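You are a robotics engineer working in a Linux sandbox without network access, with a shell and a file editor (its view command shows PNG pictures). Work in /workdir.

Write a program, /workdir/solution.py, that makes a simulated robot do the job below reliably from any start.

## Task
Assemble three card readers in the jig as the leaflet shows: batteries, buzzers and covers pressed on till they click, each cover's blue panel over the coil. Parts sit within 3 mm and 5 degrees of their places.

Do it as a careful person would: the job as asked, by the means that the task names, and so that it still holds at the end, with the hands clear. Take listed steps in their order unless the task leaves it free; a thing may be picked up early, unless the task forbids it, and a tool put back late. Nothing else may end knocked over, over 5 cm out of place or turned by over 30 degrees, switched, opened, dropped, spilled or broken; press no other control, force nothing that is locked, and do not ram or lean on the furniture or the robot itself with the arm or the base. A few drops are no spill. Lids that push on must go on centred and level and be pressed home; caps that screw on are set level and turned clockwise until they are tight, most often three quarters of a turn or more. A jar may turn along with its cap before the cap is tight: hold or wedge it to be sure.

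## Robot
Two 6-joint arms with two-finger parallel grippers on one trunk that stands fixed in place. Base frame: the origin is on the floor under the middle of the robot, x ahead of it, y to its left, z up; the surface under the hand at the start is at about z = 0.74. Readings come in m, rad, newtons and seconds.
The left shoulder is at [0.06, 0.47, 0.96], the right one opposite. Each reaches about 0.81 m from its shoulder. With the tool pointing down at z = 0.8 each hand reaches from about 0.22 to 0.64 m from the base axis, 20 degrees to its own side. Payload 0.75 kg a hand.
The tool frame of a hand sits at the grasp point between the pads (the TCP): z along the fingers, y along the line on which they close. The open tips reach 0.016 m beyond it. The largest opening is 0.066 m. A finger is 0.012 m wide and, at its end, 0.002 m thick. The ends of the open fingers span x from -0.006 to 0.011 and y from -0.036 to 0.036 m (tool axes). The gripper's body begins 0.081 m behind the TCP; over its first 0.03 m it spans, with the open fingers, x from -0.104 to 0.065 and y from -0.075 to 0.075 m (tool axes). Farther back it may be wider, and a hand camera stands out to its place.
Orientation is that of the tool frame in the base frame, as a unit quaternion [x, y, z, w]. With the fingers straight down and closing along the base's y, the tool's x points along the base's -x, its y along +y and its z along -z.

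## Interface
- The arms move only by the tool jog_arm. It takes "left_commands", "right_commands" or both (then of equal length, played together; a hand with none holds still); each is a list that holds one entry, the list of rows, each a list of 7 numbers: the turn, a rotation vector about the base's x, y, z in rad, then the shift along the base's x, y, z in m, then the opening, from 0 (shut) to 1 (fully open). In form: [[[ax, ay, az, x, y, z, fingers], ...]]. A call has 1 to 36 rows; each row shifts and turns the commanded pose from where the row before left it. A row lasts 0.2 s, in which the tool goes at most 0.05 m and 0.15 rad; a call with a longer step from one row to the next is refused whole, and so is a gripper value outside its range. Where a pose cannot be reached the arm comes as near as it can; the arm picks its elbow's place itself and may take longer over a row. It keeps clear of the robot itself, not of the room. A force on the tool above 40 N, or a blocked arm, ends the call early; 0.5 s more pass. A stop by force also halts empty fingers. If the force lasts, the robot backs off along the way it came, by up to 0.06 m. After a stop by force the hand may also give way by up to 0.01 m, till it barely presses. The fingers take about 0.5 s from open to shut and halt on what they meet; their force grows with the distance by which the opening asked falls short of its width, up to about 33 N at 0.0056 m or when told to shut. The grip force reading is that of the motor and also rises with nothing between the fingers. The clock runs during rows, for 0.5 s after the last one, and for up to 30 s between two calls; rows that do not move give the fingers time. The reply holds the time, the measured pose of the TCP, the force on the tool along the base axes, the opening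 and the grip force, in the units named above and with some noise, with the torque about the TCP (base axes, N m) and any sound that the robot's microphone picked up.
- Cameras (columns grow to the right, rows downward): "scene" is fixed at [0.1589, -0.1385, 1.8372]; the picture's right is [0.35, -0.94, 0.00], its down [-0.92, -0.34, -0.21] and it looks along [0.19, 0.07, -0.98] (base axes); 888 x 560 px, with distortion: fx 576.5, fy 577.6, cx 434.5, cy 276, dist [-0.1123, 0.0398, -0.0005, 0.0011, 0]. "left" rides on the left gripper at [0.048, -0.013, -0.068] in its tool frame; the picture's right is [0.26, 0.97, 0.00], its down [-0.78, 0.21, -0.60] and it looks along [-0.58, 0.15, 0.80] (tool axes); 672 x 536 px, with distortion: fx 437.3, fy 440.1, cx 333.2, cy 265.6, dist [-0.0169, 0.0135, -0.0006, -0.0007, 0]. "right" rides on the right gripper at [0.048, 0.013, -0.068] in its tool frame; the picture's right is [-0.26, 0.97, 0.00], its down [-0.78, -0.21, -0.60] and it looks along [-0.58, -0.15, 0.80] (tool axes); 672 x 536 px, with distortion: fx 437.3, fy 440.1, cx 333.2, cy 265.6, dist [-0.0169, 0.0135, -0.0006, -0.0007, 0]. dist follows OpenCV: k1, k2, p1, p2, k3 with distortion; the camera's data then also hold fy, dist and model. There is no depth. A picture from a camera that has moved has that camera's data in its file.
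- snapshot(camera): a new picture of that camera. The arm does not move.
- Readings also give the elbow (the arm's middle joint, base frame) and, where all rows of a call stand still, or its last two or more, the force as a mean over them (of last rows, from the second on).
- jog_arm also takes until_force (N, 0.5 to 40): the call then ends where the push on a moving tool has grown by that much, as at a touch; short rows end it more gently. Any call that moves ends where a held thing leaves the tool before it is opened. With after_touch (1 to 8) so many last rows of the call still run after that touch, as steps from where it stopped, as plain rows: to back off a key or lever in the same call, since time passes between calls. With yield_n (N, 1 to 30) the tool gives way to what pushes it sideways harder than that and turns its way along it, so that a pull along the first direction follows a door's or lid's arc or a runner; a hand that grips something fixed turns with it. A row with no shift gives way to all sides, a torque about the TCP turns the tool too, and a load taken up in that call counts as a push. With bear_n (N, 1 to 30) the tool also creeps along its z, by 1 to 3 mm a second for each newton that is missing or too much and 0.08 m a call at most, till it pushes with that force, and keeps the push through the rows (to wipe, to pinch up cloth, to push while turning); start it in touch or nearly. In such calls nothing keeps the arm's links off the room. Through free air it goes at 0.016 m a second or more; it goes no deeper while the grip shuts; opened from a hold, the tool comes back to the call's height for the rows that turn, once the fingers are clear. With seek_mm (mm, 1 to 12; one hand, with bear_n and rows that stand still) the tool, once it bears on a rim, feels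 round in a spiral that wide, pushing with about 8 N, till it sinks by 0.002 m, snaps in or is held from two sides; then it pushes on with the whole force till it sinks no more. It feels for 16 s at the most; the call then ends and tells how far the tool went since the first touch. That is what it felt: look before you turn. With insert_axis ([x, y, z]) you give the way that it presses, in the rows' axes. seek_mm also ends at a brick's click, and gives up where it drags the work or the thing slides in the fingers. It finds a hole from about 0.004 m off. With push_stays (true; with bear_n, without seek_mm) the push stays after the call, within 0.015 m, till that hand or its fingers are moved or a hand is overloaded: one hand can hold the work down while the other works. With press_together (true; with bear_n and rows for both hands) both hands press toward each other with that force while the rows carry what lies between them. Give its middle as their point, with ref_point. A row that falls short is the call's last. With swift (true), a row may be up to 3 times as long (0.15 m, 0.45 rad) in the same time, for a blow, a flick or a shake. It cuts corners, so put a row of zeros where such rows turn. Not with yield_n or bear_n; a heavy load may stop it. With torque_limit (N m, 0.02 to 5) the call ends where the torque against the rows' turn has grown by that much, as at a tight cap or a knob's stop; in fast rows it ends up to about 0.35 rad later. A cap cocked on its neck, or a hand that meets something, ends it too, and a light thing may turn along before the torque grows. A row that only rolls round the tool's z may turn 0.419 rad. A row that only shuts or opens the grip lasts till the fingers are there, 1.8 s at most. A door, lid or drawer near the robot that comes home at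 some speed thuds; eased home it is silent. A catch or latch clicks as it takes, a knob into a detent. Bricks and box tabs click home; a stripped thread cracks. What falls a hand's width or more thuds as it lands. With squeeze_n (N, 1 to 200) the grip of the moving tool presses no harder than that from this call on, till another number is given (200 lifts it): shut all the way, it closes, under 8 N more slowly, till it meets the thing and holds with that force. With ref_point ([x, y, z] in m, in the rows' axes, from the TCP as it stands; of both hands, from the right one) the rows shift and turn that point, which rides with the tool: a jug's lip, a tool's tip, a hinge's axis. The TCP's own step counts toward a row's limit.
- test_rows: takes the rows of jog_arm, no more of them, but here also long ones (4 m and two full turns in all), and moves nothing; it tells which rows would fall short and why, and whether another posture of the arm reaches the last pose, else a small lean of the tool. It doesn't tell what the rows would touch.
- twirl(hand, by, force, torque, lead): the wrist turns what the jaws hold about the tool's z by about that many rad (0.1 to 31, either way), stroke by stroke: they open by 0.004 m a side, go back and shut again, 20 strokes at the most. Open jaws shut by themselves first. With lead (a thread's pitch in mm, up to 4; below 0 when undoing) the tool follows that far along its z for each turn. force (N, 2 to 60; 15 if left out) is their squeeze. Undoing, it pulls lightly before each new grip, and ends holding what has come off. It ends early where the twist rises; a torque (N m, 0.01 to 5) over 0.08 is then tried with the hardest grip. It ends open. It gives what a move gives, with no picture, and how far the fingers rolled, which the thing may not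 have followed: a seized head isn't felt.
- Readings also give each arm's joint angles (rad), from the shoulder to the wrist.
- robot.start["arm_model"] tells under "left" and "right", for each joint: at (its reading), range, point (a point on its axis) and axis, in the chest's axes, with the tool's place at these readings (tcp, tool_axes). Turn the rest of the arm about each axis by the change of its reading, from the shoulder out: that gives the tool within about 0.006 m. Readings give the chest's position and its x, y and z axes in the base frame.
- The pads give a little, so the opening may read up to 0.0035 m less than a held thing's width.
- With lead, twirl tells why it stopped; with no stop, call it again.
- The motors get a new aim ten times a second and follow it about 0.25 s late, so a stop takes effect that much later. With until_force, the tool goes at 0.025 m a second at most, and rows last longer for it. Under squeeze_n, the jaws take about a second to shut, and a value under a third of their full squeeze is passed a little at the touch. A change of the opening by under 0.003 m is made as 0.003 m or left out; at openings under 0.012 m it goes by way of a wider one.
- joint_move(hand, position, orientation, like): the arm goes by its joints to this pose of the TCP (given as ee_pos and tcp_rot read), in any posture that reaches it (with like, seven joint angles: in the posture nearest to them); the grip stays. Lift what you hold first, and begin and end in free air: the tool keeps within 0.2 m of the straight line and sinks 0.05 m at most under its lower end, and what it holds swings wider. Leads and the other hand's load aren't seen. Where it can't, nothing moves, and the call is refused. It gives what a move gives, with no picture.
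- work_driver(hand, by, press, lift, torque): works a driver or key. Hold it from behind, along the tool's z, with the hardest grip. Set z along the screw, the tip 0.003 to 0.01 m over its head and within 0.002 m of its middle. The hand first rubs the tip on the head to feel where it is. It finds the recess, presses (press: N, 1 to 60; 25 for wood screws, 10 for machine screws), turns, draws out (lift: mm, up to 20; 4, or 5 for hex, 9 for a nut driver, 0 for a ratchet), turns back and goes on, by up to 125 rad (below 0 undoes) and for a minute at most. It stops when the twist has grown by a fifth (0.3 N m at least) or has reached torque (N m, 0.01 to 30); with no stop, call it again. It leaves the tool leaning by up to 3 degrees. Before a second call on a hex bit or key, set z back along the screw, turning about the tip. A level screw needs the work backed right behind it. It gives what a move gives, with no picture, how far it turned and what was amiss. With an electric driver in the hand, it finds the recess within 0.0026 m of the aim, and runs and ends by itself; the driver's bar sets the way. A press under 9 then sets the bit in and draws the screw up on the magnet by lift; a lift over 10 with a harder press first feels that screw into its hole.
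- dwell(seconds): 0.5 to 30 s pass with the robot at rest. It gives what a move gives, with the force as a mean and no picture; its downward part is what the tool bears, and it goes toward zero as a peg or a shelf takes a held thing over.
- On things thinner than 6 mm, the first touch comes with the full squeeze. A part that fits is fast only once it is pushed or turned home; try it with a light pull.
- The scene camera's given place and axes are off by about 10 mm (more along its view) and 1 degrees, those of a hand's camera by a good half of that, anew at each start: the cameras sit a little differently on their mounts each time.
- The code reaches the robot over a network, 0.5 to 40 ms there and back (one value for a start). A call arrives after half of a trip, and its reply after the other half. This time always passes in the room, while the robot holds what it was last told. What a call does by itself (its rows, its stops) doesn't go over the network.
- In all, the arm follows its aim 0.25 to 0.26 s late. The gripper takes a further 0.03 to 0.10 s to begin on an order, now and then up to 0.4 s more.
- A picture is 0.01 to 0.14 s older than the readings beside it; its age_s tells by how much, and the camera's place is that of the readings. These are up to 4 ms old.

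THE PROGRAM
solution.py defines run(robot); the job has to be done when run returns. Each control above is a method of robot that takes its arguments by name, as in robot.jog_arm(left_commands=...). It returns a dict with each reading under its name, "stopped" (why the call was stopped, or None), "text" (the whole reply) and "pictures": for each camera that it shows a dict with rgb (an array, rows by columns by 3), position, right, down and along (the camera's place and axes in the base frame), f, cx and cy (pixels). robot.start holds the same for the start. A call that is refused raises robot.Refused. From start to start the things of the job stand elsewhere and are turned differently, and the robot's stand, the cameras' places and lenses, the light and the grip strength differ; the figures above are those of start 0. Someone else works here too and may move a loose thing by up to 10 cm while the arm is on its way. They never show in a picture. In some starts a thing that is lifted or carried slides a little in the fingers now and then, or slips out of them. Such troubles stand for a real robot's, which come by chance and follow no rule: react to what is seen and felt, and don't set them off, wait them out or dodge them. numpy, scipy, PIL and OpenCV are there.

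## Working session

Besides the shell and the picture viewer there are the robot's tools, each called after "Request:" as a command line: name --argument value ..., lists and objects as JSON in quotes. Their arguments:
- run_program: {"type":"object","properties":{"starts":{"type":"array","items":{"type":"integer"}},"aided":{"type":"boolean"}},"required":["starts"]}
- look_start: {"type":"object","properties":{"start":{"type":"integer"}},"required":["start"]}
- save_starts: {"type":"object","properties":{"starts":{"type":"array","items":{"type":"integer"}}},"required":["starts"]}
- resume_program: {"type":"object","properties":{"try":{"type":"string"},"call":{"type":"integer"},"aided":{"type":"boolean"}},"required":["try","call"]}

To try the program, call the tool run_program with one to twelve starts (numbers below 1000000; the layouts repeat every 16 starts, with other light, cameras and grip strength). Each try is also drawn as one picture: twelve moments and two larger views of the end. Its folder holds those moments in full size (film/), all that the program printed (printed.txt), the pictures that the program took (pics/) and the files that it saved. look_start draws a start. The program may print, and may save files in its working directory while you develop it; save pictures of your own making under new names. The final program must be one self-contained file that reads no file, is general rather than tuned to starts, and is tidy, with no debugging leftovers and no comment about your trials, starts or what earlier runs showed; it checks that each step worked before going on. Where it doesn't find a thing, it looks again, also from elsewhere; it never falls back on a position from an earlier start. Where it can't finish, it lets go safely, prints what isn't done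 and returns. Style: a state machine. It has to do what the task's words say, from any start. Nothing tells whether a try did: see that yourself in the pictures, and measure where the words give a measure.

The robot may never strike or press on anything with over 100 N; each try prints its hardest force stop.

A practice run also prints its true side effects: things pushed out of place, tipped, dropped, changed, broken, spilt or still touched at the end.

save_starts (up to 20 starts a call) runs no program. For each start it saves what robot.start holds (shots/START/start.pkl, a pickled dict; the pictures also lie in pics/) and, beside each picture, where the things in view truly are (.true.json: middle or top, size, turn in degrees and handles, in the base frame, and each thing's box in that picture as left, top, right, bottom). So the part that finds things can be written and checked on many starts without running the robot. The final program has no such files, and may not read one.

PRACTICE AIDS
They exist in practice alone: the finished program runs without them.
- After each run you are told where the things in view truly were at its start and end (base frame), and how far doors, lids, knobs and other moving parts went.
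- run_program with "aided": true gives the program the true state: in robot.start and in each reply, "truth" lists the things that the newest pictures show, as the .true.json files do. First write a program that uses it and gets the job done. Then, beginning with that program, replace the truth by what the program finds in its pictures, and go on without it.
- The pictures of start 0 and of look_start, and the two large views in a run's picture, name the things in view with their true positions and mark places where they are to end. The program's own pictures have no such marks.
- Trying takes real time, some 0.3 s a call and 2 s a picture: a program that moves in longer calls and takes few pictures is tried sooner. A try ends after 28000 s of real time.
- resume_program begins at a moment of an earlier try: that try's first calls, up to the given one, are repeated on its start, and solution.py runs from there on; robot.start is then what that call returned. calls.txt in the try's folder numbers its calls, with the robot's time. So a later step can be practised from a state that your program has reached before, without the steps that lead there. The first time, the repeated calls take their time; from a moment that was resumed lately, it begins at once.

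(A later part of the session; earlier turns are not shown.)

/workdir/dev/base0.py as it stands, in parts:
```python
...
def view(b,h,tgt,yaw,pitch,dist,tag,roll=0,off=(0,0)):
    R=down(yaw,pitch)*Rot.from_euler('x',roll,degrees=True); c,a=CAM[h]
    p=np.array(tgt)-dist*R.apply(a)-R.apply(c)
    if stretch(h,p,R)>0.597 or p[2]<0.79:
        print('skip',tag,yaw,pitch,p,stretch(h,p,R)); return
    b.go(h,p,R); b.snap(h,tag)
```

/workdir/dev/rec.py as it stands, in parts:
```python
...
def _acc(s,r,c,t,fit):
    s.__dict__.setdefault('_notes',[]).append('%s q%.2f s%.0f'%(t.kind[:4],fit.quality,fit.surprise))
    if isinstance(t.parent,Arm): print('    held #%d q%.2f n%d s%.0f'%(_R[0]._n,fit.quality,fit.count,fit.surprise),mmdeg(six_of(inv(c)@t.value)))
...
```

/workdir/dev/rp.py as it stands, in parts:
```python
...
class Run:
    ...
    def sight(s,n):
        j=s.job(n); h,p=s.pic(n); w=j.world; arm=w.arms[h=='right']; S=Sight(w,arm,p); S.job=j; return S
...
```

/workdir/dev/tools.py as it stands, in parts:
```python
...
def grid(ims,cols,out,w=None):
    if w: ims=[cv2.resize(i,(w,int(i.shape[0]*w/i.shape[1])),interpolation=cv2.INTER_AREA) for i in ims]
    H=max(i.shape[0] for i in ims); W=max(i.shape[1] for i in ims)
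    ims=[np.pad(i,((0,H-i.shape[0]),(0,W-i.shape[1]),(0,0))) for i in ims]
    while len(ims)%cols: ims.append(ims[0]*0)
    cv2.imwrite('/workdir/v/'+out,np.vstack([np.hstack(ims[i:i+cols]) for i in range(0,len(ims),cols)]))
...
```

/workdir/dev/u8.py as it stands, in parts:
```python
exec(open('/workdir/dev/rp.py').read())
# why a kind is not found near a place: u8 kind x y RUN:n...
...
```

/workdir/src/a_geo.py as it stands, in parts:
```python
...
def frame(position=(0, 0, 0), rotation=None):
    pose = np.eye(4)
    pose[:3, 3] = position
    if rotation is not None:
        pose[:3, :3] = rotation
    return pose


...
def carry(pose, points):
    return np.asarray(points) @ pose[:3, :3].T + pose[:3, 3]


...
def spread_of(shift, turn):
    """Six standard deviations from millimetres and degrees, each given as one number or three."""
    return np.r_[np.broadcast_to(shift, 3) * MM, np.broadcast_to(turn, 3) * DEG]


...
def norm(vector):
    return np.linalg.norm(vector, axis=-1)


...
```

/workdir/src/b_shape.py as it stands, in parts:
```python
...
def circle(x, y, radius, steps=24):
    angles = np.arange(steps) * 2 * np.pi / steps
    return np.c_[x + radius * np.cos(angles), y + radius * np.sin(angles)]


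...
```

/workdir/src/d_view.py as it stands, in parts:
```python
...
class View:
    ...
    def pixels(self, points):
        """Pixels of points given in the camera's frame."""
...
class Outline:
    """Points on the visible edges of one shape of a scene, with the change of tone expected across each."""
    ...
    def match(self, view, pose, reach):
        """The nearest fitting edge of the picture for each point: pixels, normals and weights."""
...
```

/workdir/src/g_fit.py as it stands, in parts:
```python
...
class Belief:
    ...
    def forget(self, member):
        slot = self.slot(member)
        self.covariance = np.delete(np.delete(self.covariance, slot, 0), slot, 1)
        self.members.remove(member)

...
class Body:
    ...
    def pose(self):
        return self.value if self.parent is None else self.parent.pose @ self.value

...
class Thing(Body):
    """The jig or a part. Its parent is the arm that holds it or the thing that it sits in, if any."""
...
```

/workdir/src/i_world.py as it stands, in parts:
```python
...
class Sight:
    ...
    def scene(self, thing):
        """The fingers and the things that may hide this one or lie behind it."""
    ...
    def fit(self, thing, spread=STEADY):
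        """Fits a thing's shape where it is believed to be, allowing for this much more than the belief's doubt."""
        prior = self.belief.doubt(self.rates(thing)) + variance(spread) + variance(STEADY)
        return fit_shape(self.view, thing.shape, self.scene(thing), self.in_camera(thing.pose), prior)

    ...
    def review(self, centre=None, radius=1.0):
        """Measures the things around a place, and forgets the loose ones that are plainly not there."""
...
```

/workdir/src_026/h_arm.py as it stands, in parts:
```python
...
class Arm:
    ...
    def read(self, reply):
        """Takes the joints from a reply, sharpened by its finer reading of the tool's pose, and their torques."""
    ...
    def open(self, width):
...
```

View /workdir/v/z8.png

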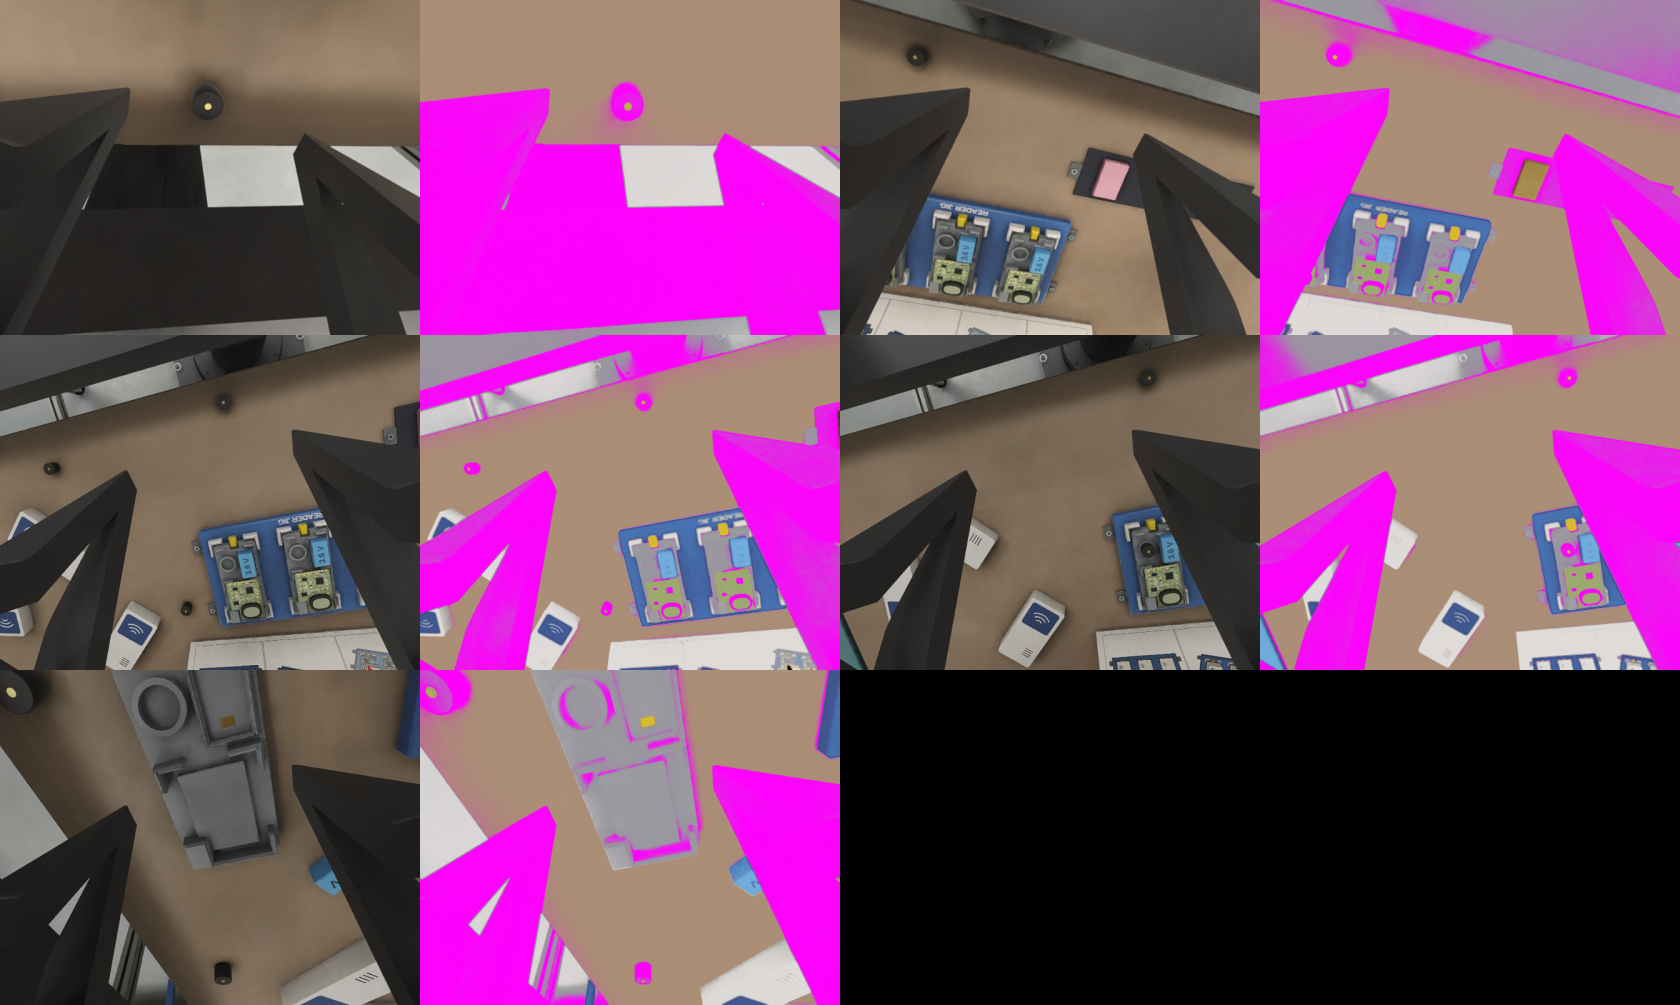

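```bash
cd /workdir; export OMP_NUM_THREADS=1; cat > dev/u9.py <<'EOF'
exec(open('/workdir/dev/rp.py').read())
kind=sys.argv[1]; P=np.array([float(sys.argv[2]),float(sys.argv[3]),0.74]); ims=[]
for a in sys.argv[4:]:
    r,n=a.split(':'); S=Run(r).sight(int(n)); w=S.world
    for t in list(w.things):
        if t.kind==kind and norm(t.middle-P)<0.03: w.forget(t)
    S.review(); t=Thing(w.belief,kind,frame(P),spread_of((3,3,0.3),(0.2,0.2,3))); f=S.fit(t)
    o=Outline(S.view,[(t.shape,f.pose)]+S.scene(t),0); px=S.view.pixels(carry(f.pose,o.points)); fo,no,wt=o.match(S.view,f.pose,3)
    ok=(np.abs(((fo-px)*no).sum(1))<np.maximum(1.2,0.3e-3*437/f.pose[2,3])); c=px.mean(0).round().astype(int); h=int(np.ptp(px,axis=0).max()*0.8); Z=400/(2*h)
    im=cv2.warpAffine((255*(S.view.rgb[:,:,::-1]/255.)**0.6).astype(np.uint8),np.array([[Z,0,-Z*(c[0]-h)],[0,Z,-Z*(c[1]-h)]]),(400,400),flags=cv2.INTER_CUBIC)
    for p,k,ww,ch in zip(px,ok,wt,o.change): cv2.circle(im,tuple(np.round((p-c+h)*Z).astype(int).tolist()),2 if norm(ch)>30 else 1,(0,255,0) if k and ww>0.1 else (0,0,255) if ww<=0.1 else (255,0,0),-1)
    cv2.putText(im,'%s q%.2f'%(n,f.quality),(5,20),0,0.6,(255,255,255),1); ims.append(im)
grid(ims,4,'z9.png',w=400)
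EOF
python3 dev/u9.py buzzer 0.233 -0.056 027_start138:815 027_start138:819 027_start138:822 027_start138:983 024_start138:150 027_start138:489 027_start138:448 027_start138:999
```

```text
(no output)
```

View /workdir/v/z9.png

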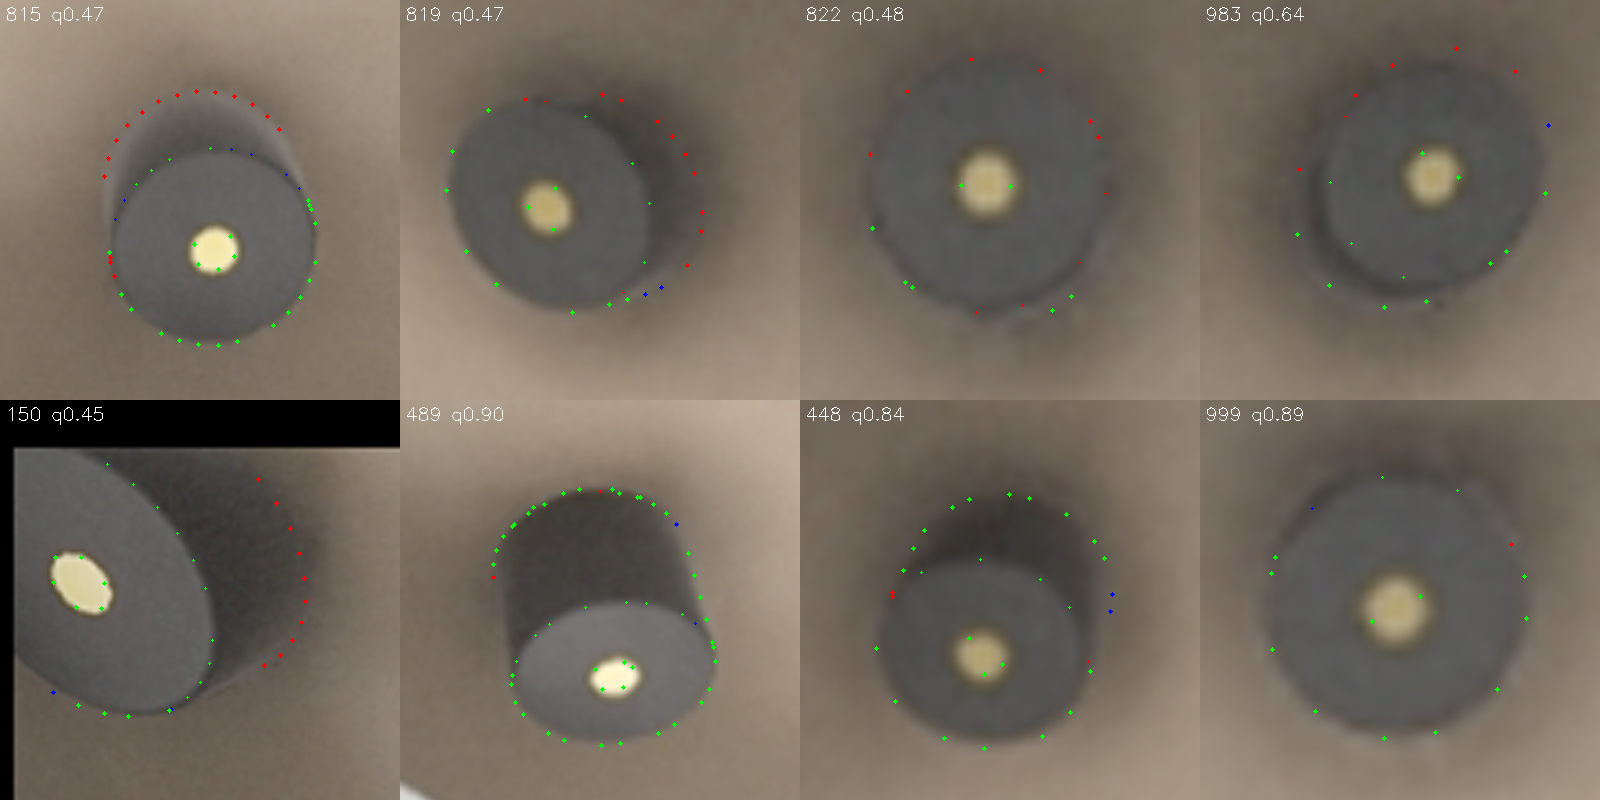

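```bash
cd /workdir; wc -l src/*.py; cat src/d_view.py
```

```text
   107 src/a_geo.py
   131 src/b_shape.py
    99 src/c_parts.py
   125 src/d_view.py
    60 src/e_kin.py
   152 src/f_find.py
   215 src/g_fit.py
   279 src/h_arm.py
   400 src/i_world.py
   505 src/j_plan.py
   486 src/k_job.py
  2559 total

# ------------------------------------------------------------------ vision

CONTRAST = np.array([[0.33, 0.34, 0.33], [0.9, 0.0, -0.9], [-0.6, 1.2, -0.6]], np.float32)


class View:
    """A picture with its lens. `pose` is the camera's frame (right, down, along) in the base frame."""

    def __init__(self, picture):
        self.rgb = np.ascontiguousarray(picture['rgb'])
        self.size = np.array(self.rgb.shape[1::-1])
        self.focal = np.array([picture['f'], picture.get('fy', picture['f'])])
        self.centre = np.array([picture['cx'], picture['cy']])
        self.dist = np.array(picture.get('dist', np.zeros(5)), float)
        axes = np.array([picture['right'], picture['down'], picture['along']]).T
        self.given = frame(picture['position'], Rotation.from_matrix(axes).as_matrix())
        self.pose = self.given
        smooth = cv2.GaussianBlur(self.rgb.astype(np.float32), (0, 0), 0.7)
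        self.tones = smooth @ CONTRAST.T * np.float32(130 / max(np.percentile(smooth[::4, ::4].mean(2), 70), 40))

    def pixels(self, points):
        """Pixels of points given in the camera's frame."""
        flat = np.clip(points[..., :2] / np.maximum(points[..., 2:], 1e-4), -1.3, 1.3)
        x, y = flat[..., 0], flat[..., 1]
        k1, k2, p1, p2, k3 = self.dist
        r2 = x * x + y * y
        gain = 1 + r2 * (k1 + r2 * (k2 + r2 * k3))
        bent = np.stack([x * gain + 2 * p1 * x * y + p2 * (r2 + 2 * x * x),
                         y * gain + p1 * (r2 + 2 * y * y) + 2 * p2 * x * y], -1)
        return bent * self.focal + self.centre

    def inside(self, pixels, border=0):
        return ((pixels >= border) & (pixels <= self.size - 1 - border)).all(-1)


def first_hits(scene, rays):
    """Casts camera rays into a scene: a list of (shape, its pose in the camera's frame)."""
    depth, paint = np.full(len(rays), np.inf), np.zeros(len(rays), int)
    normal, owner = np.zeros((len(rays), 3)), np.full(len(rays), -1)
    for number, (shape, pose) in enumerate(scene):
        d, p, n = shape.cast(inv(pose)[:3, 3], rays @ pose[:3, :3])
        closer = d < depth
        depth[closer], paint[closer], owner[closer] = d[closer], p[closer], number
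        normal[closer] = n[closer] @ pose[:3, :3].T
    return depth, paint, normal, owner


class Outline:
    """Points on the visible edges of one shape of a scene, with the change of tone expected across each."""

    def __init__(self, view, scene, number, pitch=6.0, margin=5.0):
        shape, pose = scene[number]
        eye = inv(pose)[:3, 3]
        distance = max(norm(np.clip(eye, shape.low, shape.high) - eye), 0.05)
        points, tangents = shape.outline(eye, pitch * distance / view.focal[0])
        seen = carry(pose, points)
        keep = (seen[:, 2] > 0.015) & view.inside(view.pixels(seen), 4)
        points, tangents, seen = points[keep], tangents[keep], seen[keep]
        across = np.c_[self.normals(view, pose, points, tangents) / view.focal, np.zeros(len(points))]
        rays = seen / seen[:, 2:]
        hits = first_hits(scene, np.vstack([rays - 0.6 * across, rays + 0.6 * across]))
        depth, paint, normal, owner = (a.reshape(2, len(points), *a.shape[1:]) for a in hits)
        up = view.pose[2, :3]
        normal[owner < 0] = up
        tone = PAINT_RGB[paint] * (0.74 + 0.26 * (normal @ up))[..., None]
        with np.errstate(invalid='ignore'):
            drop = np.nan_to_num(depth - depth.min(0), posinf=1.0)
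        tone *= np.where(drop > 0.002, 0.88, 1.0)[..., None]
        change = (tone[1] - tone[0]) @ CONTRAST.T
        slack = 0.0006 + 0.006 * seen[:, 2]
        keep = (depth.min(0) > seen[:, 2] - 2 * slack) & (norm(change) > 8)
        keep &= ((owner == number) & (np.abs(depth - seen[:, 2]) < 2 * slack)).any(0)
        others = [item for k, item in enumerate(scene) if k != number]
        if others and margin:
            for offset in ((1, 0), (-1, 0), (0, 1), (0, -1)):
                near = first_hits(others, rays[keep] + np.r_[margin * np.array(offset) / view.focal, 0])[0]
                keep[keep] = near > seen[keep, 2] - 0.004
        self.points, self.tangents, self.change = points[keep], tangents[keep], change[keep]
        self.open_air = (owner < 0).any(0)[keep]

    @staticmethod
    def normals(view, pose, points, tangents):
        way = unit(view.pixels(carry(pose, points + 1e-4 * tangents)) - view.pixels(carry(pose, points)))
        return np.c_[way[:, 1], -way[:, 0]]

    def responses(self, view, pose, reach):
        """How well the picture shows each edge at whole pixel offsets across it."""
        pixels = view.pixels(carry(pose, self.points))
        normals = self.normals(view, pose, self.points, self.tangents)
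        offsets = np.arange(-reach - 2, reach + 3)
        grid = pixels[:, None] + offsets[:, None] * normals[:, None]
        sideways = np.c_[-normals[:, 1], normals[:, 0]][:, None]
        profile = sum(cv2.remap(view.tones, (grid + k * sideways).astype(np.float32), None, cv2.INTER_LINEAR,
                                borderMode=cv2.BORDER_REPLICATE) for k in (-1.5, 0, 1.5)) / 3
        slope = (profile[:, 2:] - profile[:, :-2]) / 2
        agreement = (slope * unit(self.change)[:, None]).sum(-1)
        response = np.maximum(agreement, 0) * np.sqrt(np.maximum(agreement, 0) / (norm(slope) + 1e-6))
        return pixels, normals, response

    def match(self, view, pose, reach):
        """The nearest fitting edge of the picture for each point: pixels, normals and weights."""
        if len(self.points) == 0:
            return np.zeros((0, 2)), np.zeros((0, 2)), np.zeros(0)
        pixels, normals, response = self.responses(view, pose, reach)
        before, here, after = response[:, :-2], response[:, 1:-1], response[:, 2:]
        offsets = np.arange(-reach, reach + 1)
        expected = np.clip(0.22 * norm(self.change), 4, 25)[:, None]
        merit = np.minimum(here / expected, 1 + 0.15 * here / expected) * ((here >= before) & (here > after))
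        best = (merit * np.exp(-0.5 * (offsets / (0.8 * reach)) ** 2)).argmax(1)
        rows = np.arange(len(best))
        a, b, c = before[rows, best], here[rows, best], after[rows, best]
        offset = offsets[best] + np.clip(0.5 * (a - c) / np.minimum(a - 2 * b + c, -1e-6), -0.5, 0.5)
        weight = np.clip((b - 1.5) / 8, 0, 1) * np.clip(merit[rows, best] * 2 - 0.3, 0, 1)
        return pixels + offset[:, None] * normals, normals, weight


def edge_terms(view, pose, points, found, normals):
    """Distances in pixels from projected points to their edges, and their rates for a step in the shape's frame."""
    seen = carry(pose, points)
    miss = ((view.pixels(seen) - found) * normals).sum(1)
    pull = normals * view.focal / seen[:, 2:]
    pull = np.c_[pull, -(pull * seen[:, :2]).sum(1) / seen[:, 2]] @ pose[:3, :3]
    return miss, np.c_[pull, np.cross(points, pull)]
```

```bash
cd /workdir; cat src/g_fit.py; cat src/c_parts.py
```

```text
# -------------------------------------------------------- fitting to edges

EDGE_NOISE = 1.2
SHAPE_ERROR = spread_of(0.15, 0.15)
RANDOM = np.random.default_rng(0)


class Fit:
    """A shape's pose in the camera's frame, fitted to a picture's edges under a prior about `expected`."""

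    def __init__(self, view, shape, others, start, expected, prior, reaches, open_air=False):
        pose, outline, stiffness = start, None, np.linalg.inv(prior)
        for number, reach in enumerate(reaches):
            if number % 2 == 0:
                outline = Outline(view, [(shape, pose)] + others, 0)
            found, normals, weight = outline.match(view, pose, reach)
            counted = outline.open_air if open_air else np.ones(len(weight), bool)
            for _ in range(4):
                miss, rates = edge_terms(view, pose, outline.points, found, normals)
                trust = counted * weight / (1 + (miss / (0.3 * reach)) ** 2) ** 1.5 / EDGE_NOISE ** 2
                self.information, away = rates.T @ (rates * trust[:, None]), six_of(inv(expected) @ pose)
                self.pull = self.information @ away - rates.T @ (trust * miss)
                pose = pose @ step(np.linalg.solve(self.information + stiffness, self.pull) - away)
        self.pose, self.count = pose, counted.sum()
        self.surprise = away @ stiffness @ away
        tolerance = np.maximum(EDGE_NOISE, 0.3 * MM * view.focal[0] / carry(pose, outline.points)[:, 2])
        plain = counted * np.minimum(norm(outline.change) / 40, 1)
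        self.quality = plain[(np.abs(miss) < tolerance) & (weight > 0.1)].sum() / max(plain.sum(), 1)
        self.merit = self.quality * min(1, self.count / 25) - 0.003 * self.surprise


def likely_starts(view, outline, pose, prior, rates, spread):
    """Searches the prior by sampling for poses at which the outline meets many edges."""
    reach = int(min(3.5 * spread + 4, 110))
    response = outline.responses(view, pose, reach)[2]
    response = np.minimum(response / np.clip(0.22 * norm(outline.change), 4, 25)[:, None], 1).astype(np.float32)
    root, rows = np.linalg.cholesky(prior), np.arange(len(rates))
    samples, moves = 1.3 * RANDOM.normal(size=(2500, 6)), rates @ root
    for scale in (0.4, 0.2, 0.1, 0.05):
        width = max(1, min(round(0.6 * scale * spread), 8))
        soft = cv2.blur(cv2.dilate(response, np.ones((1, 2 * width + 1), np.uint8)), (2 * width + 1, 1))
        columns = np.clip(np.round(samples @ moves.T).astype(int) + reach + 1, 0, 2 * reach + 2)
        scores = soft[rows, columns].mean(1) - 0.003 * (samples ** 2).sum(1)
        elite = samples[np.argsort(-scores)[:40]]
        samples = np.vstack([elite, np.repeat(elite, 25, 0) + scale * RANDOM.normal(size=(1000, 6))])
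    distinct = []
    for sample in elite:
        if all(np.abs(moves @ (sample - other)).mean() > 3 for other in distinct):
            distinct.append(sample)
    return [pose @ step(root @ sample) for sample in distinct[:2]]


def fit_shape(view, shape, others, expected, prior):
    """The best fit of a shape near its expected pose, or None if too little of it shows."""
    outline = Outline(view, [(shape, expected)] + others, 0, pitch=9 if shape.radius > 0.03 else 5)
    if len(outline.points) < 8:
        return None
    pixels, normals, _ = outline.responses(view, expected, 0)
    rates = edge_terms(view, expected, outline.points, pixels, normals)[1]
    spread = np.sqrt(np.percentile(((rates @ prior) * rates).sum(1), 80))
    fits = [Fit(view, shape, others, expected, expected, prior, (np.clip(round(2 * spread), 4, 9), 4, 3))]
    if spread > 2 or fits[0].quality < 0.55:
        reaches = (10, 6, 4, 3, 3) if spread > 8 else (5, 4, 3)
        fits += [Fit(view, shape, others, start, expected, prior, reaches)
                 for start in likely_starts(view, outline, expected, prior, rates, max(spread, 2))]
    return max(fits, key=lambda fit: fit.merit)


def colour_check(view, shape, others, pose):
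    """The share of a shape that should show in a picture, and how well the colours there agree with it."""
    corners = carry(pose, np.vstack(shape.corners))
    flat = np.clip(corners[:, :2] / np.maximum(corners[:, 2:], 0.02), -1.3, 1.3)
    grid = np.meshgrid(*np.linspace(flat.min(0), flat.max(0), 24).T)
    rays = np.c_[grid[0].ravel(), grid[1].ravel(), np.ones(24 * 24)]
    depth, paint = first_hits([(shape, pose)], rays)[:2]
    pixels = view.pixels(rays)
    shown = (depth < first_hits(others, rays)[0]) & view.inside(pixels, 2)
    if shown.sum() < 4:
        return 0.0, 0.0
    columns, rows = np.round(pixels[shown]).astype(int).T
    agreement, worst = np.zeros(len(rows)), 1.0
    for name, classes in LOOKS_LIKE.items():
        painted = paint[shown] == PAINT_INDEX[name]
        agreement += painted * sum(view.chances[c][rows, columns] for c in classes)
        if painted.mean() > 0.15:
            worst = min(worst, agreement[painted].mean())
    return shown.sum() / np.isfinite(depth).sum(), min(agreement.mean(), worst + 0.35)


def fit_fingers(view, shape, given):
    """The tool's pose in the camera's frame, from the dark outline of the open fingers."""
    light = cv2.GaussianBlur(view.rgb.max(2).astype(np.float32), (0, 0), 1.5)
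    dark = np.clip((0.5 * np.percentile(light, 70) - light) / 15, -1, 1)[:400:4, ::4]

    def cover(pose):
        mask = fill_shape(np.zeros(dark.shape, np.uint8), shape, pose, lambda points: view.pixels(points) / 4)
        return dark[mask > 0].sum()

    pose = given
    for stride, counts in ((5 * MM, (3, 3, 6)), (2 * MM, (2, 2, 3))):
        shifts = np.stack(np.meshgrid(*(np.arange(-n, n + 1) for n in counts)), -1).reshape(-1, 3) * stride
        pose = max((shifted(pose, shift) for shift in shifts), key=cover)
    pose = Fit(view, shape, [], pose, pose, np.diag(spread_of(8, 0.05) ** 2), (20, 12, 8, 6), open_air=True).pose
    return Fit(view, shape, [], pose, given, np.diag(spread_of(10, 0.5) ** 2), (6, 4, 3, 3), open_air=True)


# ------------------------------------------------------------------ belief

def variance(spread):
    """A covariance from six standard deviations, or the covariance that is given."""
    return np.diag(spread ** 2) if spread.ndim == 1 else spread


class Belief:
    """A Kalman filter over the joints' offsets, the cameras' mounts and the poses of all things."""

    def __init__(self):
        self.members, self.covariance = [], np.zeros((0, 0))

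    def slot(self, member):
        return 6 * self.members.index(member) + np.arange(6)

    def reset(self, member, spread):
        if member not in self.members:
            self.members.append(member)
            self.covariance = np.pad(self.covariance, (0, 6))
        slot = self.slot(member)
        self.covariance[slot] = self.covariance[:, slot] = 0
        self.loosen(member, spread)

    def loosen(self, member, spread):
        slot = self.slot(member)
        self.covariance[np.ix_(slot, slot)] += variance(spread)

    def forget(self, member):
        slot = self.slot(member)
        self.covariance = np.delete(np.delete(self.covariance, slot, 0), slot, 1)
        self.members.remove(member)

    def matrix(self, rates):
        matrix = np.zeros((6, len(self.covariance)))
        for member, block in rates:
            matrix[:, self.slot(member)] += block
        return matrix

    def doubt(self, rates):
        matrix = self.matrix(rates)
        return matrix @ self.covariance @ matrix.T

    def fuse(self, rates, information, pull, floor=SHAPE_ERROR):
        """Takes in a measurement of a pose that depends on the members by `rates`."""
        soften = np.linalg.inv(np.eye(6) + information * floor ** 2)
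        information, pull, matrix = soften @ information, soften @ pull, self.matrix(rates)
        link = self.covariance @ matrix.T
        gain = link @ np.linalg.inv(np.eye(6) + information @ matrix @ link)
        self.covariance -= gain @ information @ link.T
        self.covariance = (self.covariance + self.covariance.T) / 2
        for member, change in zip(self.members, (gain @ pull).reshape(-1, 6)):
            member.value = member.value + change if member.value.ndim == 1 else member.value @ step(change)


class Body:
    """A frame whose pose in its parent's frame the belief keeps up to date."""

    def __init__(self, belief, pose, spread, parent=None):
        self.belief = belief
        self.put(pose, spread, parent)

    def put(self, pose, spread, parent=None):
        self.parent, self.value = parent, pose if parent is None else inv(parent.pose) @ pose
        self.belief.reset(self, spread)

    @property
    def pose(self):
        return self.value if self.parent is None else self.parent.pose @ self.value

    def links(self, pose):
        """How a frame that rides with this one steps, for a step of each member that carries it."""
        own = [(self, adjoint(inv(pose) @ self.pose))]
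        return own if self.parent is None else own + self.parent.links(pose)


class Thing(Body):
    """The jig or a part. Its parent is the arm that holds it or the thing that it sits in, if any."""

    def __init__(self, belief, kind, pose, spread):
        super().__init__(belief, pose, spread)
        self.kind, self.failures, self.fallen = kind, 0, False

    @property
    def tumbled(self):
        return self.pose[2, 2] < np.cos(45 * DEG)

    @property
    def shape(self):
        return (TUMBLED_SHAPES if self.tumbled else SHAPES)[self.kind]

    @property
    def middle(self):
        return carry(self.pose, self.shape.middle)

    @property
    def doubt(self):
        slot = self.belief.slot(self)[:2]
        return np.sqrt(self.belief.covariance[slot, slot].max())

    @property
    def level(self):
        return tilt_of(self.pose) < 8 * DEG

    @property
    def loose(self):
        return self.parent is None and self.kind not in ('jig', 'leaflet')

# ------------------------------------------------------------------- parts

# Part frames: x to the right, y toward the coil end, z up from the underside; mm.

SMALL, LARGE = ('battery', 'buzzer'), ('chassis', 'cover')
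NEST_PITCH = 90
PAD_TOP = 17


def jig_shape(masked=False):
    shape = Shape().wall('blue', -135, 135, -75, 75, 0, 12, 1, (1, 1, 1, 1))
    for x in (-NEST_PITCH, 0, NEST_PITCH):
        shape.box('white', x - 20, x + 20, -46, 46, 12, PAD_TOP)
        if masked:
            shape.box('any', x - 27, x + 27, -56, 56, 12, 32)
        shape.wall('yellow', x - 5, x + 5, -61.9, -49.9, 12, 23, 2.5, (1.5,) * 4)
        for a in (-1, 1):
            for b in (-1, 1):
                shape.wall('white', x + a * 27.6, x + a * 32.6, b * 40, b * 61.6, 12, 23, 2.8, (1.7,) * 4)
                shape.wall('white', x + a * 14, x + a * 32.6, b * 56.6, b * 61.6, 12, 23, 2.8, (1.7,) * 4)
    return shape.done()


def chassis_shape():
    shape, rim = Shape(), rounded(-27, 27, -56, 56, 4)
    shape.prism('grey', np.vstack([[[-27, -49], [27, -49]], rim[10:]]), 0.3, 8.9)
    shape.prism('grey', np.vstack([rim[:5], [[-6.1, -56], [-6.1, -49], [-27, -49]]]), 0.3, 8.9)
    shape.prism('grey', np.vstack([rim[5:10], [[27, -49], [6.1, -49], [6.1, -56]]]), 0.3, 8.9)
    shape.box('grey', -15.85, 15.85, -1.85, 45.9, 8.9, 11.9)
    tall, low = (8.9, 18, 1.7, (0.95,) * 4), (8.9, 13.9, 1.5, (0.72,) * 4)
    shape.wall('grey', -24.4, 24.4, 50.65, 53.4, *tall).wall('grey', -24.4, -21.65, 38, 53.4, *tall)
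    shape.wall('grey', 11.65, 24.4, 34.65, 53.4, *tall)
    for k in (-1, 1):
        shape.wall('grey', k * 21.65, k * 24.4, -9.4, 2.85, *tall).wall('grey', k * 10.1, k * 24.4, -9.4, -6.65, *tall)
        shape.wall('grey', -12.5 + k * 9.6, -12.5 + k * 11.7, -48.8, -11.4, *low)
        shape.wall('grey', -24.2, -0.8, -30.1 + k * 16.6, -30.1 + k * 18.7, *low)
        shape.wall('grey', k * 12.15, k * 24.4, -53.4, -50.4, 8.9, 14.4, 1.5, (0.9,) * 4)
        shape.mark('gold', rect(-15.5, -9.5, -32.1 + k * 11, -28.1 + k * 11), 8.9)
    shape.prism('grey', circle(12.5, -32.05, 10.85), 8.9, 14.1).mark('shade', circle(12.5, -32.05, 8.4), 14.1)
    return shape.done()


def board_shape(rim=0.0):
    def oval(a, b):
        ring = circle(0, 0, 1)
        return np.sign(ring) * np.abs(ring) ** 0.78 * [a, b] + [-4.75, 14.35]

    shape = Shape()
    for paint, z0, z1, cut in (('black', 0, 2.8, 0.7), ('green', 2.8, 4.4, rim)):
        shape.box(paint, cut - 21, 21 - cut, cut - 28, 12 - cut, z0, z1)
        shape.box(paint, cut - 21, 11.05 - cut, 12 - cut, 28 - cut, z0, z1)
    shape.prism('black', oval(13.35, 10.25), 4.4, 10.3).mark('pale', oval(10.15, 7.1), 10.3)
    shape.box('black', -12.2, -3.45, -18.4, -9.5, 4.4, 6.2).box('black', 9.5, 16.45, -0.5, 4.5, 4.4, 5.7)
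    return shape.box('black', 7.2, 12.9, -20.9, -16.9, 4.4, 5.8).done()


def battery_shape():
    body = rect(-9, 9, -16, 16)
    return Shape().prism('sky', rect(-7.8, 7.8, -14.8, 14.8), 0, 1.45, body).prism('sky', body, 1.45, 14).done()


def buzzer_shape():
    shape = Shape().prism('black', circle(0, 0, 7, 32), 0, 1.5, circle(0, 0, 8, 32))
    return shape.prism('black', circle(0, 0, 8, 32), 1.5, 14).mark('gold', circle(0, 0, 1.7, 12), 14).done()


def cover_shape():
    shape = Shape().prism('white', rounded(-27, 27, -56, 56, 4), 0.2, 21)
    shape.mark('navy', rounded(-21.9, 21.9, 11.35, 51.2, 3.9), 21)
    for y in (-26, -30, -34, -38):
        shape.mark('black', rect(6.05, 19.05, y - 0.6, y + 0.6), 21)
    return shape.done()


def leaflet_shape():
    return Shape().prism('white', rect(-210, 210, -60, -55), 0.5, 295, rect(-210, 210, 19, 24)).done()


def finger_section(opening, back):
    """The outline of one finger, `back` mm behind its tip, in the tool's frame."""
    return rect(-1.53 - 0.36 * back, 8.5 + 0.2 * back, opening / 2 + 0.1 * back, opening / 2 + 1.67 + 0.43 * back)


def fingers_shape(opening):
    shape = Shape()
    for side in (1, -1):
        tip, middle, root = ((finger_section(opening / MM, back) * [1, side])[::side] for back in (0, 46, 66))
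        shape.prism('finger', middle, -30, 16, tip).prism('finger', root, -50, -30, middle, edges=False)
    return shape.done()


SHAPES = {'jig': jig_shape(), 'leaflet': leaflet_shape(), 'chassis': chassis_shape(), 'board': board_shape(),
          'battery': battery_shape(), 'buzzer': buzzer_shape(), 'cover': cover_shape()}

# The jig is searched for with whatever lies in its nests, and a part that has fallen over by its plain outline.
SEARCH_SHAPES = {**SHAPES, 'jig': jig_shape(masked=True)}
TUMBLED_SHAPES = {**SHAPES, 'battery': Shape().box('sky', -9, 9, -16, 16, 0.2, 14.6).done(), 'board': board_shape(0.7)}
```

```bash
cd /workdir; cat src/f_find.py; cat src/a_geo.py
```

```text
# ------------------------------------------------------- finding by colour

# Lightness, redness and blueness as log ratios to the bench's colour: means, then spreads.
COLOURS = {
    'table': ((-0.08, 0.0, 0.0), (0.25, 0.045, 0.05)),
    'grey': ((-0.12, -0.14, 0.19), (0.28, 0.04, 0.045)),
    'white': ((0.38, -0.12, 0.145), (0.14, 0.04, 0.04)),
    'navy': ((-0.44, -0.34, 0.53), (0.25, 0.08, 0.09)),
    'blue': ((-0.26, -0.48, 0.53), (0.26, 0.08, 0.08)),
    'sky': ((0.08, -0.54, 0.36), (0.26, 0.1, 0.07)),
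    'yellow': ((0.1, 0.02, -0.7), (0.35, 0.08, 0.3)),
    'green': ((0.2, -0.17, -0.04), (0.2, 0.05, 0.07)),
    'black': ((-0.93, -0.1, 0.13), (0.28, 0.06, 0.09)),
}
LOOKS_LIKE = {'grey': ['grey'], 'shade': ['grey'], 'white': ['white', 'grey'], 'gold': ['yellow', 'table'],
              'navy': ['navy', 'blue'], 'blue': ['blue', 'navy'], 'sky': ['sky'], 'yellow': ['yellow'],
              'green': ['green'], 'pale': ['green'], 'black': ['black']}
KEY_PAINT = {'jig': 'blue', 'chassis': 'grey', 'board': 'green', 'battery': 'sky', 'buzzer': 'black', 'cover': 'white'}
UNDERSIDE_PAINT = {'board': 'black'}
CELL = {'jig': 4 * MM, 'chassis': 2 * MM, 'board': 1.5 * MM, 'battery': MM, 'buzzer': MM, 'cover': 2 * MM}
SEARCH_YAWS = {'jig': np.arange(-110, -69, 4) * DEG, 'battery': np.arange(0, 180, 12) * DEG, 'buzzer': [0.0],
               **dict.fromkeys(('chassis', 'board', 'cover'), np.arange(0, 360, 10) * DEG)}


def colour_features(rgb):
    logs = np.log(cv2.GaussianBlur(rgb.astype(np.float32), (0, 0), 1.1) + 6)
    return np.dstack([logs[..., 1], logs[..., 0] - logs[..., 1], logs[..., 2] - logs[..., 1]])


def first_bench_colour(view):
    """The bench's colour under any colour cast: of what shows on its plane, it is most, and warmer than the rest."""
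    plane = np.stack(np.meshgrid(np.linspace(0.25, 0.6, 50), np.linspace(-0.5, 0.5, 100), TABLE_Z), -1).reshape(-1, 3)
    pixels = view.pixels(carry(inv(view.pose), plane))
    columns, rows = np.round(pixels[view.inside(pixels)]).astype(int).T
    samples = colour_features(view.rgb)[rows, columns]
    samples = samples[samples[:, 0] > np.percentile(samples[:, 0], 80) - 0.5]
    order = np.argsort(samples[:, 1] - samples[:, 2])
    return np.median(samples[order[int(0.55 * len(order)):int(0.85 * len(order)) + 1]], 0)


def bench_colour(features, known):
    """The bench's colour in this picture if enough of it shows, else the known one."""
    samples = features[::3, ::3].reshape(-1, 3)
    wood = samples[(np.abs(samples - known) < [0.6, 0.07, 0.08]).all(1)]
    if len(wood) < 0.12 * len(samples):
        return known
    return np.r_[np.percentile(wood[:, 0], 60), np.median(wood[:, 1:], 0)]


def colour_chances(features, bench):
    """For each colour class a map of how likely each pixel belongs to it."""
    relative = features - bench.astype(np.float32)
    odds = {}
    for name, (mean, spread) in COLOURS.items():
        square = cv2.transform(((relative - np.float32(mean)) / np.float32(spread)) ** 2, np.ones((1, 3), np.float32))
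        odds[name] = (1 + square / 8) ** -5.5 / np.float32(np.prod(spread))
    total = sum(odds.values()) + np.float32(0.3)
    return {name: value / total for name, value in odds.items()}


def fill_shape(image, shape, pose, to_pixels, values=None):
    """Paints the solids of a shape into an image, from the lowest up."""
    points = carry(pose, np.vstack(shape.corners))
    bounds = np.cumsum([0] + [len(c) for c in shape.corners])
    pixels = np.round(np.clip(to_pixels(points), -3000, 3000) * 8).astype(np.int32)
    for k in np.argsort(np.maximum.reduceat(points[:, 2], bounds[:-1]), kind='stable'):
        hull = cv2.convexHull(pixels[bounds[k]:bounds[k + 1]])
        cv2.fillConvexPoly(image, hull, 1 if values is None else int(values[k]), 8, 3)
    return image


class Plan:
    """A picture's colour classes, laid out on a level plane."""

    def __init__(self, view, low, high, z, cell):
        self.view, self.low, self.z, self.cell = view, np.array(low), z, cell
        xs, ys = (np.arange(a, b, cell) for a, b in zip(low, high))
        points = carry(inv(view.pose), np.dstack([*np.meshgrid(xs, ys), np.full((len(ys), len(xs)), z)]))
        self.grid = view.pixels(points).astype(np.float32)
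        self.shown = (self.lay(view.clear, 0) > 0.9) & (points[..., 2] > 0.02)
        self.maps = {}

    def lay(self, image, outside):
        return cv2.remap(image, self.grid, None, cv2.INTER_LINEAR, borderValue=outside)

    def chance(self, classes):
        """+1 where the picture shows one of these classes, -1 where it shows another, 0 where it is hidden."""
        key = tuple(classes)
        if key not in self.maps:
            chance = sum(self.view.chances[name] * weight for name, weight in zip(classes, (1, 0.7)))
            self.maps[key] = (2 * self.lay(chance, 0) - 1) * self.shown
        return self.maps[key]

    def stencil(self, shape, pose, ground):
        """The parts of a shape's picture on this plane, centred on its origin: pairs of a chance map and a mask."""
        eye, edge = self.view.pose[:3, 3], max(2, round(0.005 / self.cell))

        def to_cells(points):
            flat = eye + (points - eye) * ((self.z - eye[2]) / np.minimum(points[:, 2:] - eye[2], -0.01))
            return (flat[:, :2] - pose[:2, 3]) / self.cell

        half = int(min(np.abs(to_cells(carry(pose, np.vstack(shape.corners)))).max(), 70)) + edge + 2
        image = np.zeros((2 * half + 1,) * 2, np.uint8)
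        fill_shape(image, shape, pose, lambda points: to_cells(points) + half, shape.paints + 1)
        body = (image > 0).astype(np.uint8)
        ring = cv2.dilate(body, np.ones((2 * edge + 1,) * 2, np.uint8)) > body
        groups = {}
        for name, classes in LOOKS_LIKE.items():
            groups[tuple(classes)] = groups.get(tuple(classes), False) | (image == PAINT_INDEX[name] + 1)
        return [(self.chance(classes), mask) for classes, mask in groups.items() if mask.any()] + [(ground, ring)], half

    def scores(self, shape, pose, ground, box):
        """How well the shape, turned as in `pose`, fits with its origin on each cell of a box of the plane."""
        parts, half = self.stencil(shape, pose, ground)
        total, weights = 0, 0
        for chance, mask in parts:
            padded = np.pad(chance, half)[box[1]:box[3] + 2 * half, box[0]:box[2] + 2 * half]
            weight = mask.sum() ** 0.6
            total = total + weight / mask.sum() * cv2.matchTemplate(padded, mask.astype(np.float32), cv2.TM_CCORR)
            weights += weight
        return total / weights


def candidates(view, kind, low, high, rest, grounds, least):
    """Poses in an area, best first, at which the picture's colours fit a part that lies as `rest` says.

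    It lies on one of these colours or, with none given, on any but its own."""
    shape, cell = SEARCH_SHAPES[kind], CELL[kind]
    top = shape.heights(rest)
    size = np.sort(shape.high - shape.low)
    plan = Plan(view, np.array(low) - size[2] / 2, np.array(high) + size[2] / 2, (top.min() + 2 * top.max()) / 3, cell)
    width = int(0.7 * size[1] / cell) | 1
    own = plan.chance(LOOKS_LIKE[(KEY_PAINT if rest[2, 2] > 0 else UNDERSIDE_PAINT)[kind]])
    dense, ground = cv2.blur(np.maximum(own, 0), (width, width)), plan.chance(grounds) if grounds else -own
    boxes, centres = cv2.connectedComponentsWithStats((dense > 0.15).astype(np.uint8))[2:]
    found = []
    for (x, y, w, h, _), centre in zip(boxes[1:], centres[1:]):
        box = [max(x - width, 0), max(y - width, 0), min(x + w + width, dense.shape[1]),
               min(y + h + width, dense.shape[0])]
        turned = [frame(np.r_[plan.low + centre * cell, 0], rot_z(yaw)) @ rest for yaw in SEARCH_YAWS[kind]]
        scores = np.array([plan.scores(shape, pose, ground, box) for pose in turned])
        for _ in range(3):
            k, row, column = np.unravel_index(scores.argmax(), scores.shape)
            if scores[k, row, column] < least:
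                break
            place = plan.low + (np.array([column, row]) + box[:2]) * cell
            if np.all((place > low) & (place < high)):
                found.append((-scores[k, row, column], frame(np.r_[place, rest[2, 3]], turned[k][:3, :3])))
            scores[:, max(row - width, 0):row + width + 1, max(column - width, 0):column + width + 1] = -1
    return [pose for _, pose in sorted(found, key=lambda item: item[0])]
"""Assembles three card readers in the jig: chassis, boards, batteries, buzzers and covers, in that order.

The hands' cameras find each thing by its colours and measure it by fitting its shape to the picture's edges. One
Kalman filter takes in all of these fits, and so learns the errors of the arms and cameras along with the poses of the
things. A planner picks arm, grasp and, where a part is out of one arm's reach, a spot on the bench to hand it over.
The state machine, class Job at the end of this file, checks each step by sight, grip width and the click's sound.
"""
import cv2
import numpy as np
from scipy.spatial import ConvexHull
from scipy.spatial.transform import Rotation

MM = 0.001
DEG = np.pi / 180
TABLE_Z = 0.74
UP = np.array([0.0, 0.0, 1.0])


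# ---------------------------------------------------------------- geometry

def spin(vector):
    return cv2.Rodrigues(np.array(vector, float))[0]


def rot_x(angle):
    return spin([angle, 0, 0])


def rot_y(angle):
    return spin([0, angle, 0])


def rot_z(angle):
    return spin([0, 0, angle])


def turn_of(matrix):
    return Rotation.from_matrix(matrix[:3, :3]).as_rotvec()


def frame(position=(0, 0, 0), rotation=None):
    pose = np.eye(4)
    pose[:3, 3] = position
    if rotation is not None:
        pose[:3, :3] = rotation
    return pose


def adjoint(pose):
    """Takes a small step (shift, turn) from the pose's own frame to its parent's."""
    rotation = pose[:3, :3]
    return np.block([[rotation, np.cross(pose[:3, 3], rotation.T).T], [np.zeros((3, 3)), rotation]])


def inv(pose):
    return frame(-pose[:3, :3].T @ pose[:3, 3], pose[:3, :3].T)


def carry(pose, points):
    return np.asarray(points) @ pose[:3, :3].T + pose[:3, 3]


def step(six):
    return frame(six[:3], spin(six[3:]))


def six_of(pose):
    return np.r_[pose[:3, 3], turn_of(pose)]


def pose_error(pose, goal):
    """The shift and the turn, in the parent's axes, that take a pose to a goal."""
    return np.r_[goal[:3, 3] - pose[:3, 3], turn_of(goal[:3, :3] @ pose[:3, :3].T)]


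def shifted(pose, shift):
    return frame(pose[:3, 3] + shift, pose[:3, :3])


def levelled(pose):
    return frame(pose[:3, 3], rot_z(yaw_of(pose)))


def spread_of(shift, turn):
    """Six standard deviations from millimetres and degrees, each given as one number or three."""
    return np.r_[np.broadcast_to(shift, 3) * MM, np.broadcast_to(turn, 3) * DEG]


def yaw_of(pose):
    return np.arctan2(pose[1, 0] - pose[0, 1], pose[0, 0] + pose[1, 1])


def tilt_of(pose):
    return np.arccos(np.clip(pose[2, 2], -1, 1))


def wrap(angle, period=2 * np.pi):
    return (angle + period / 2) % period - period / 2


def norm(vector):
    return np.linalg.norm(vector, axis=-1)


def unit(vector):
    return vector / np.maximum(norm(vector), 1e-12)[..., None]
```

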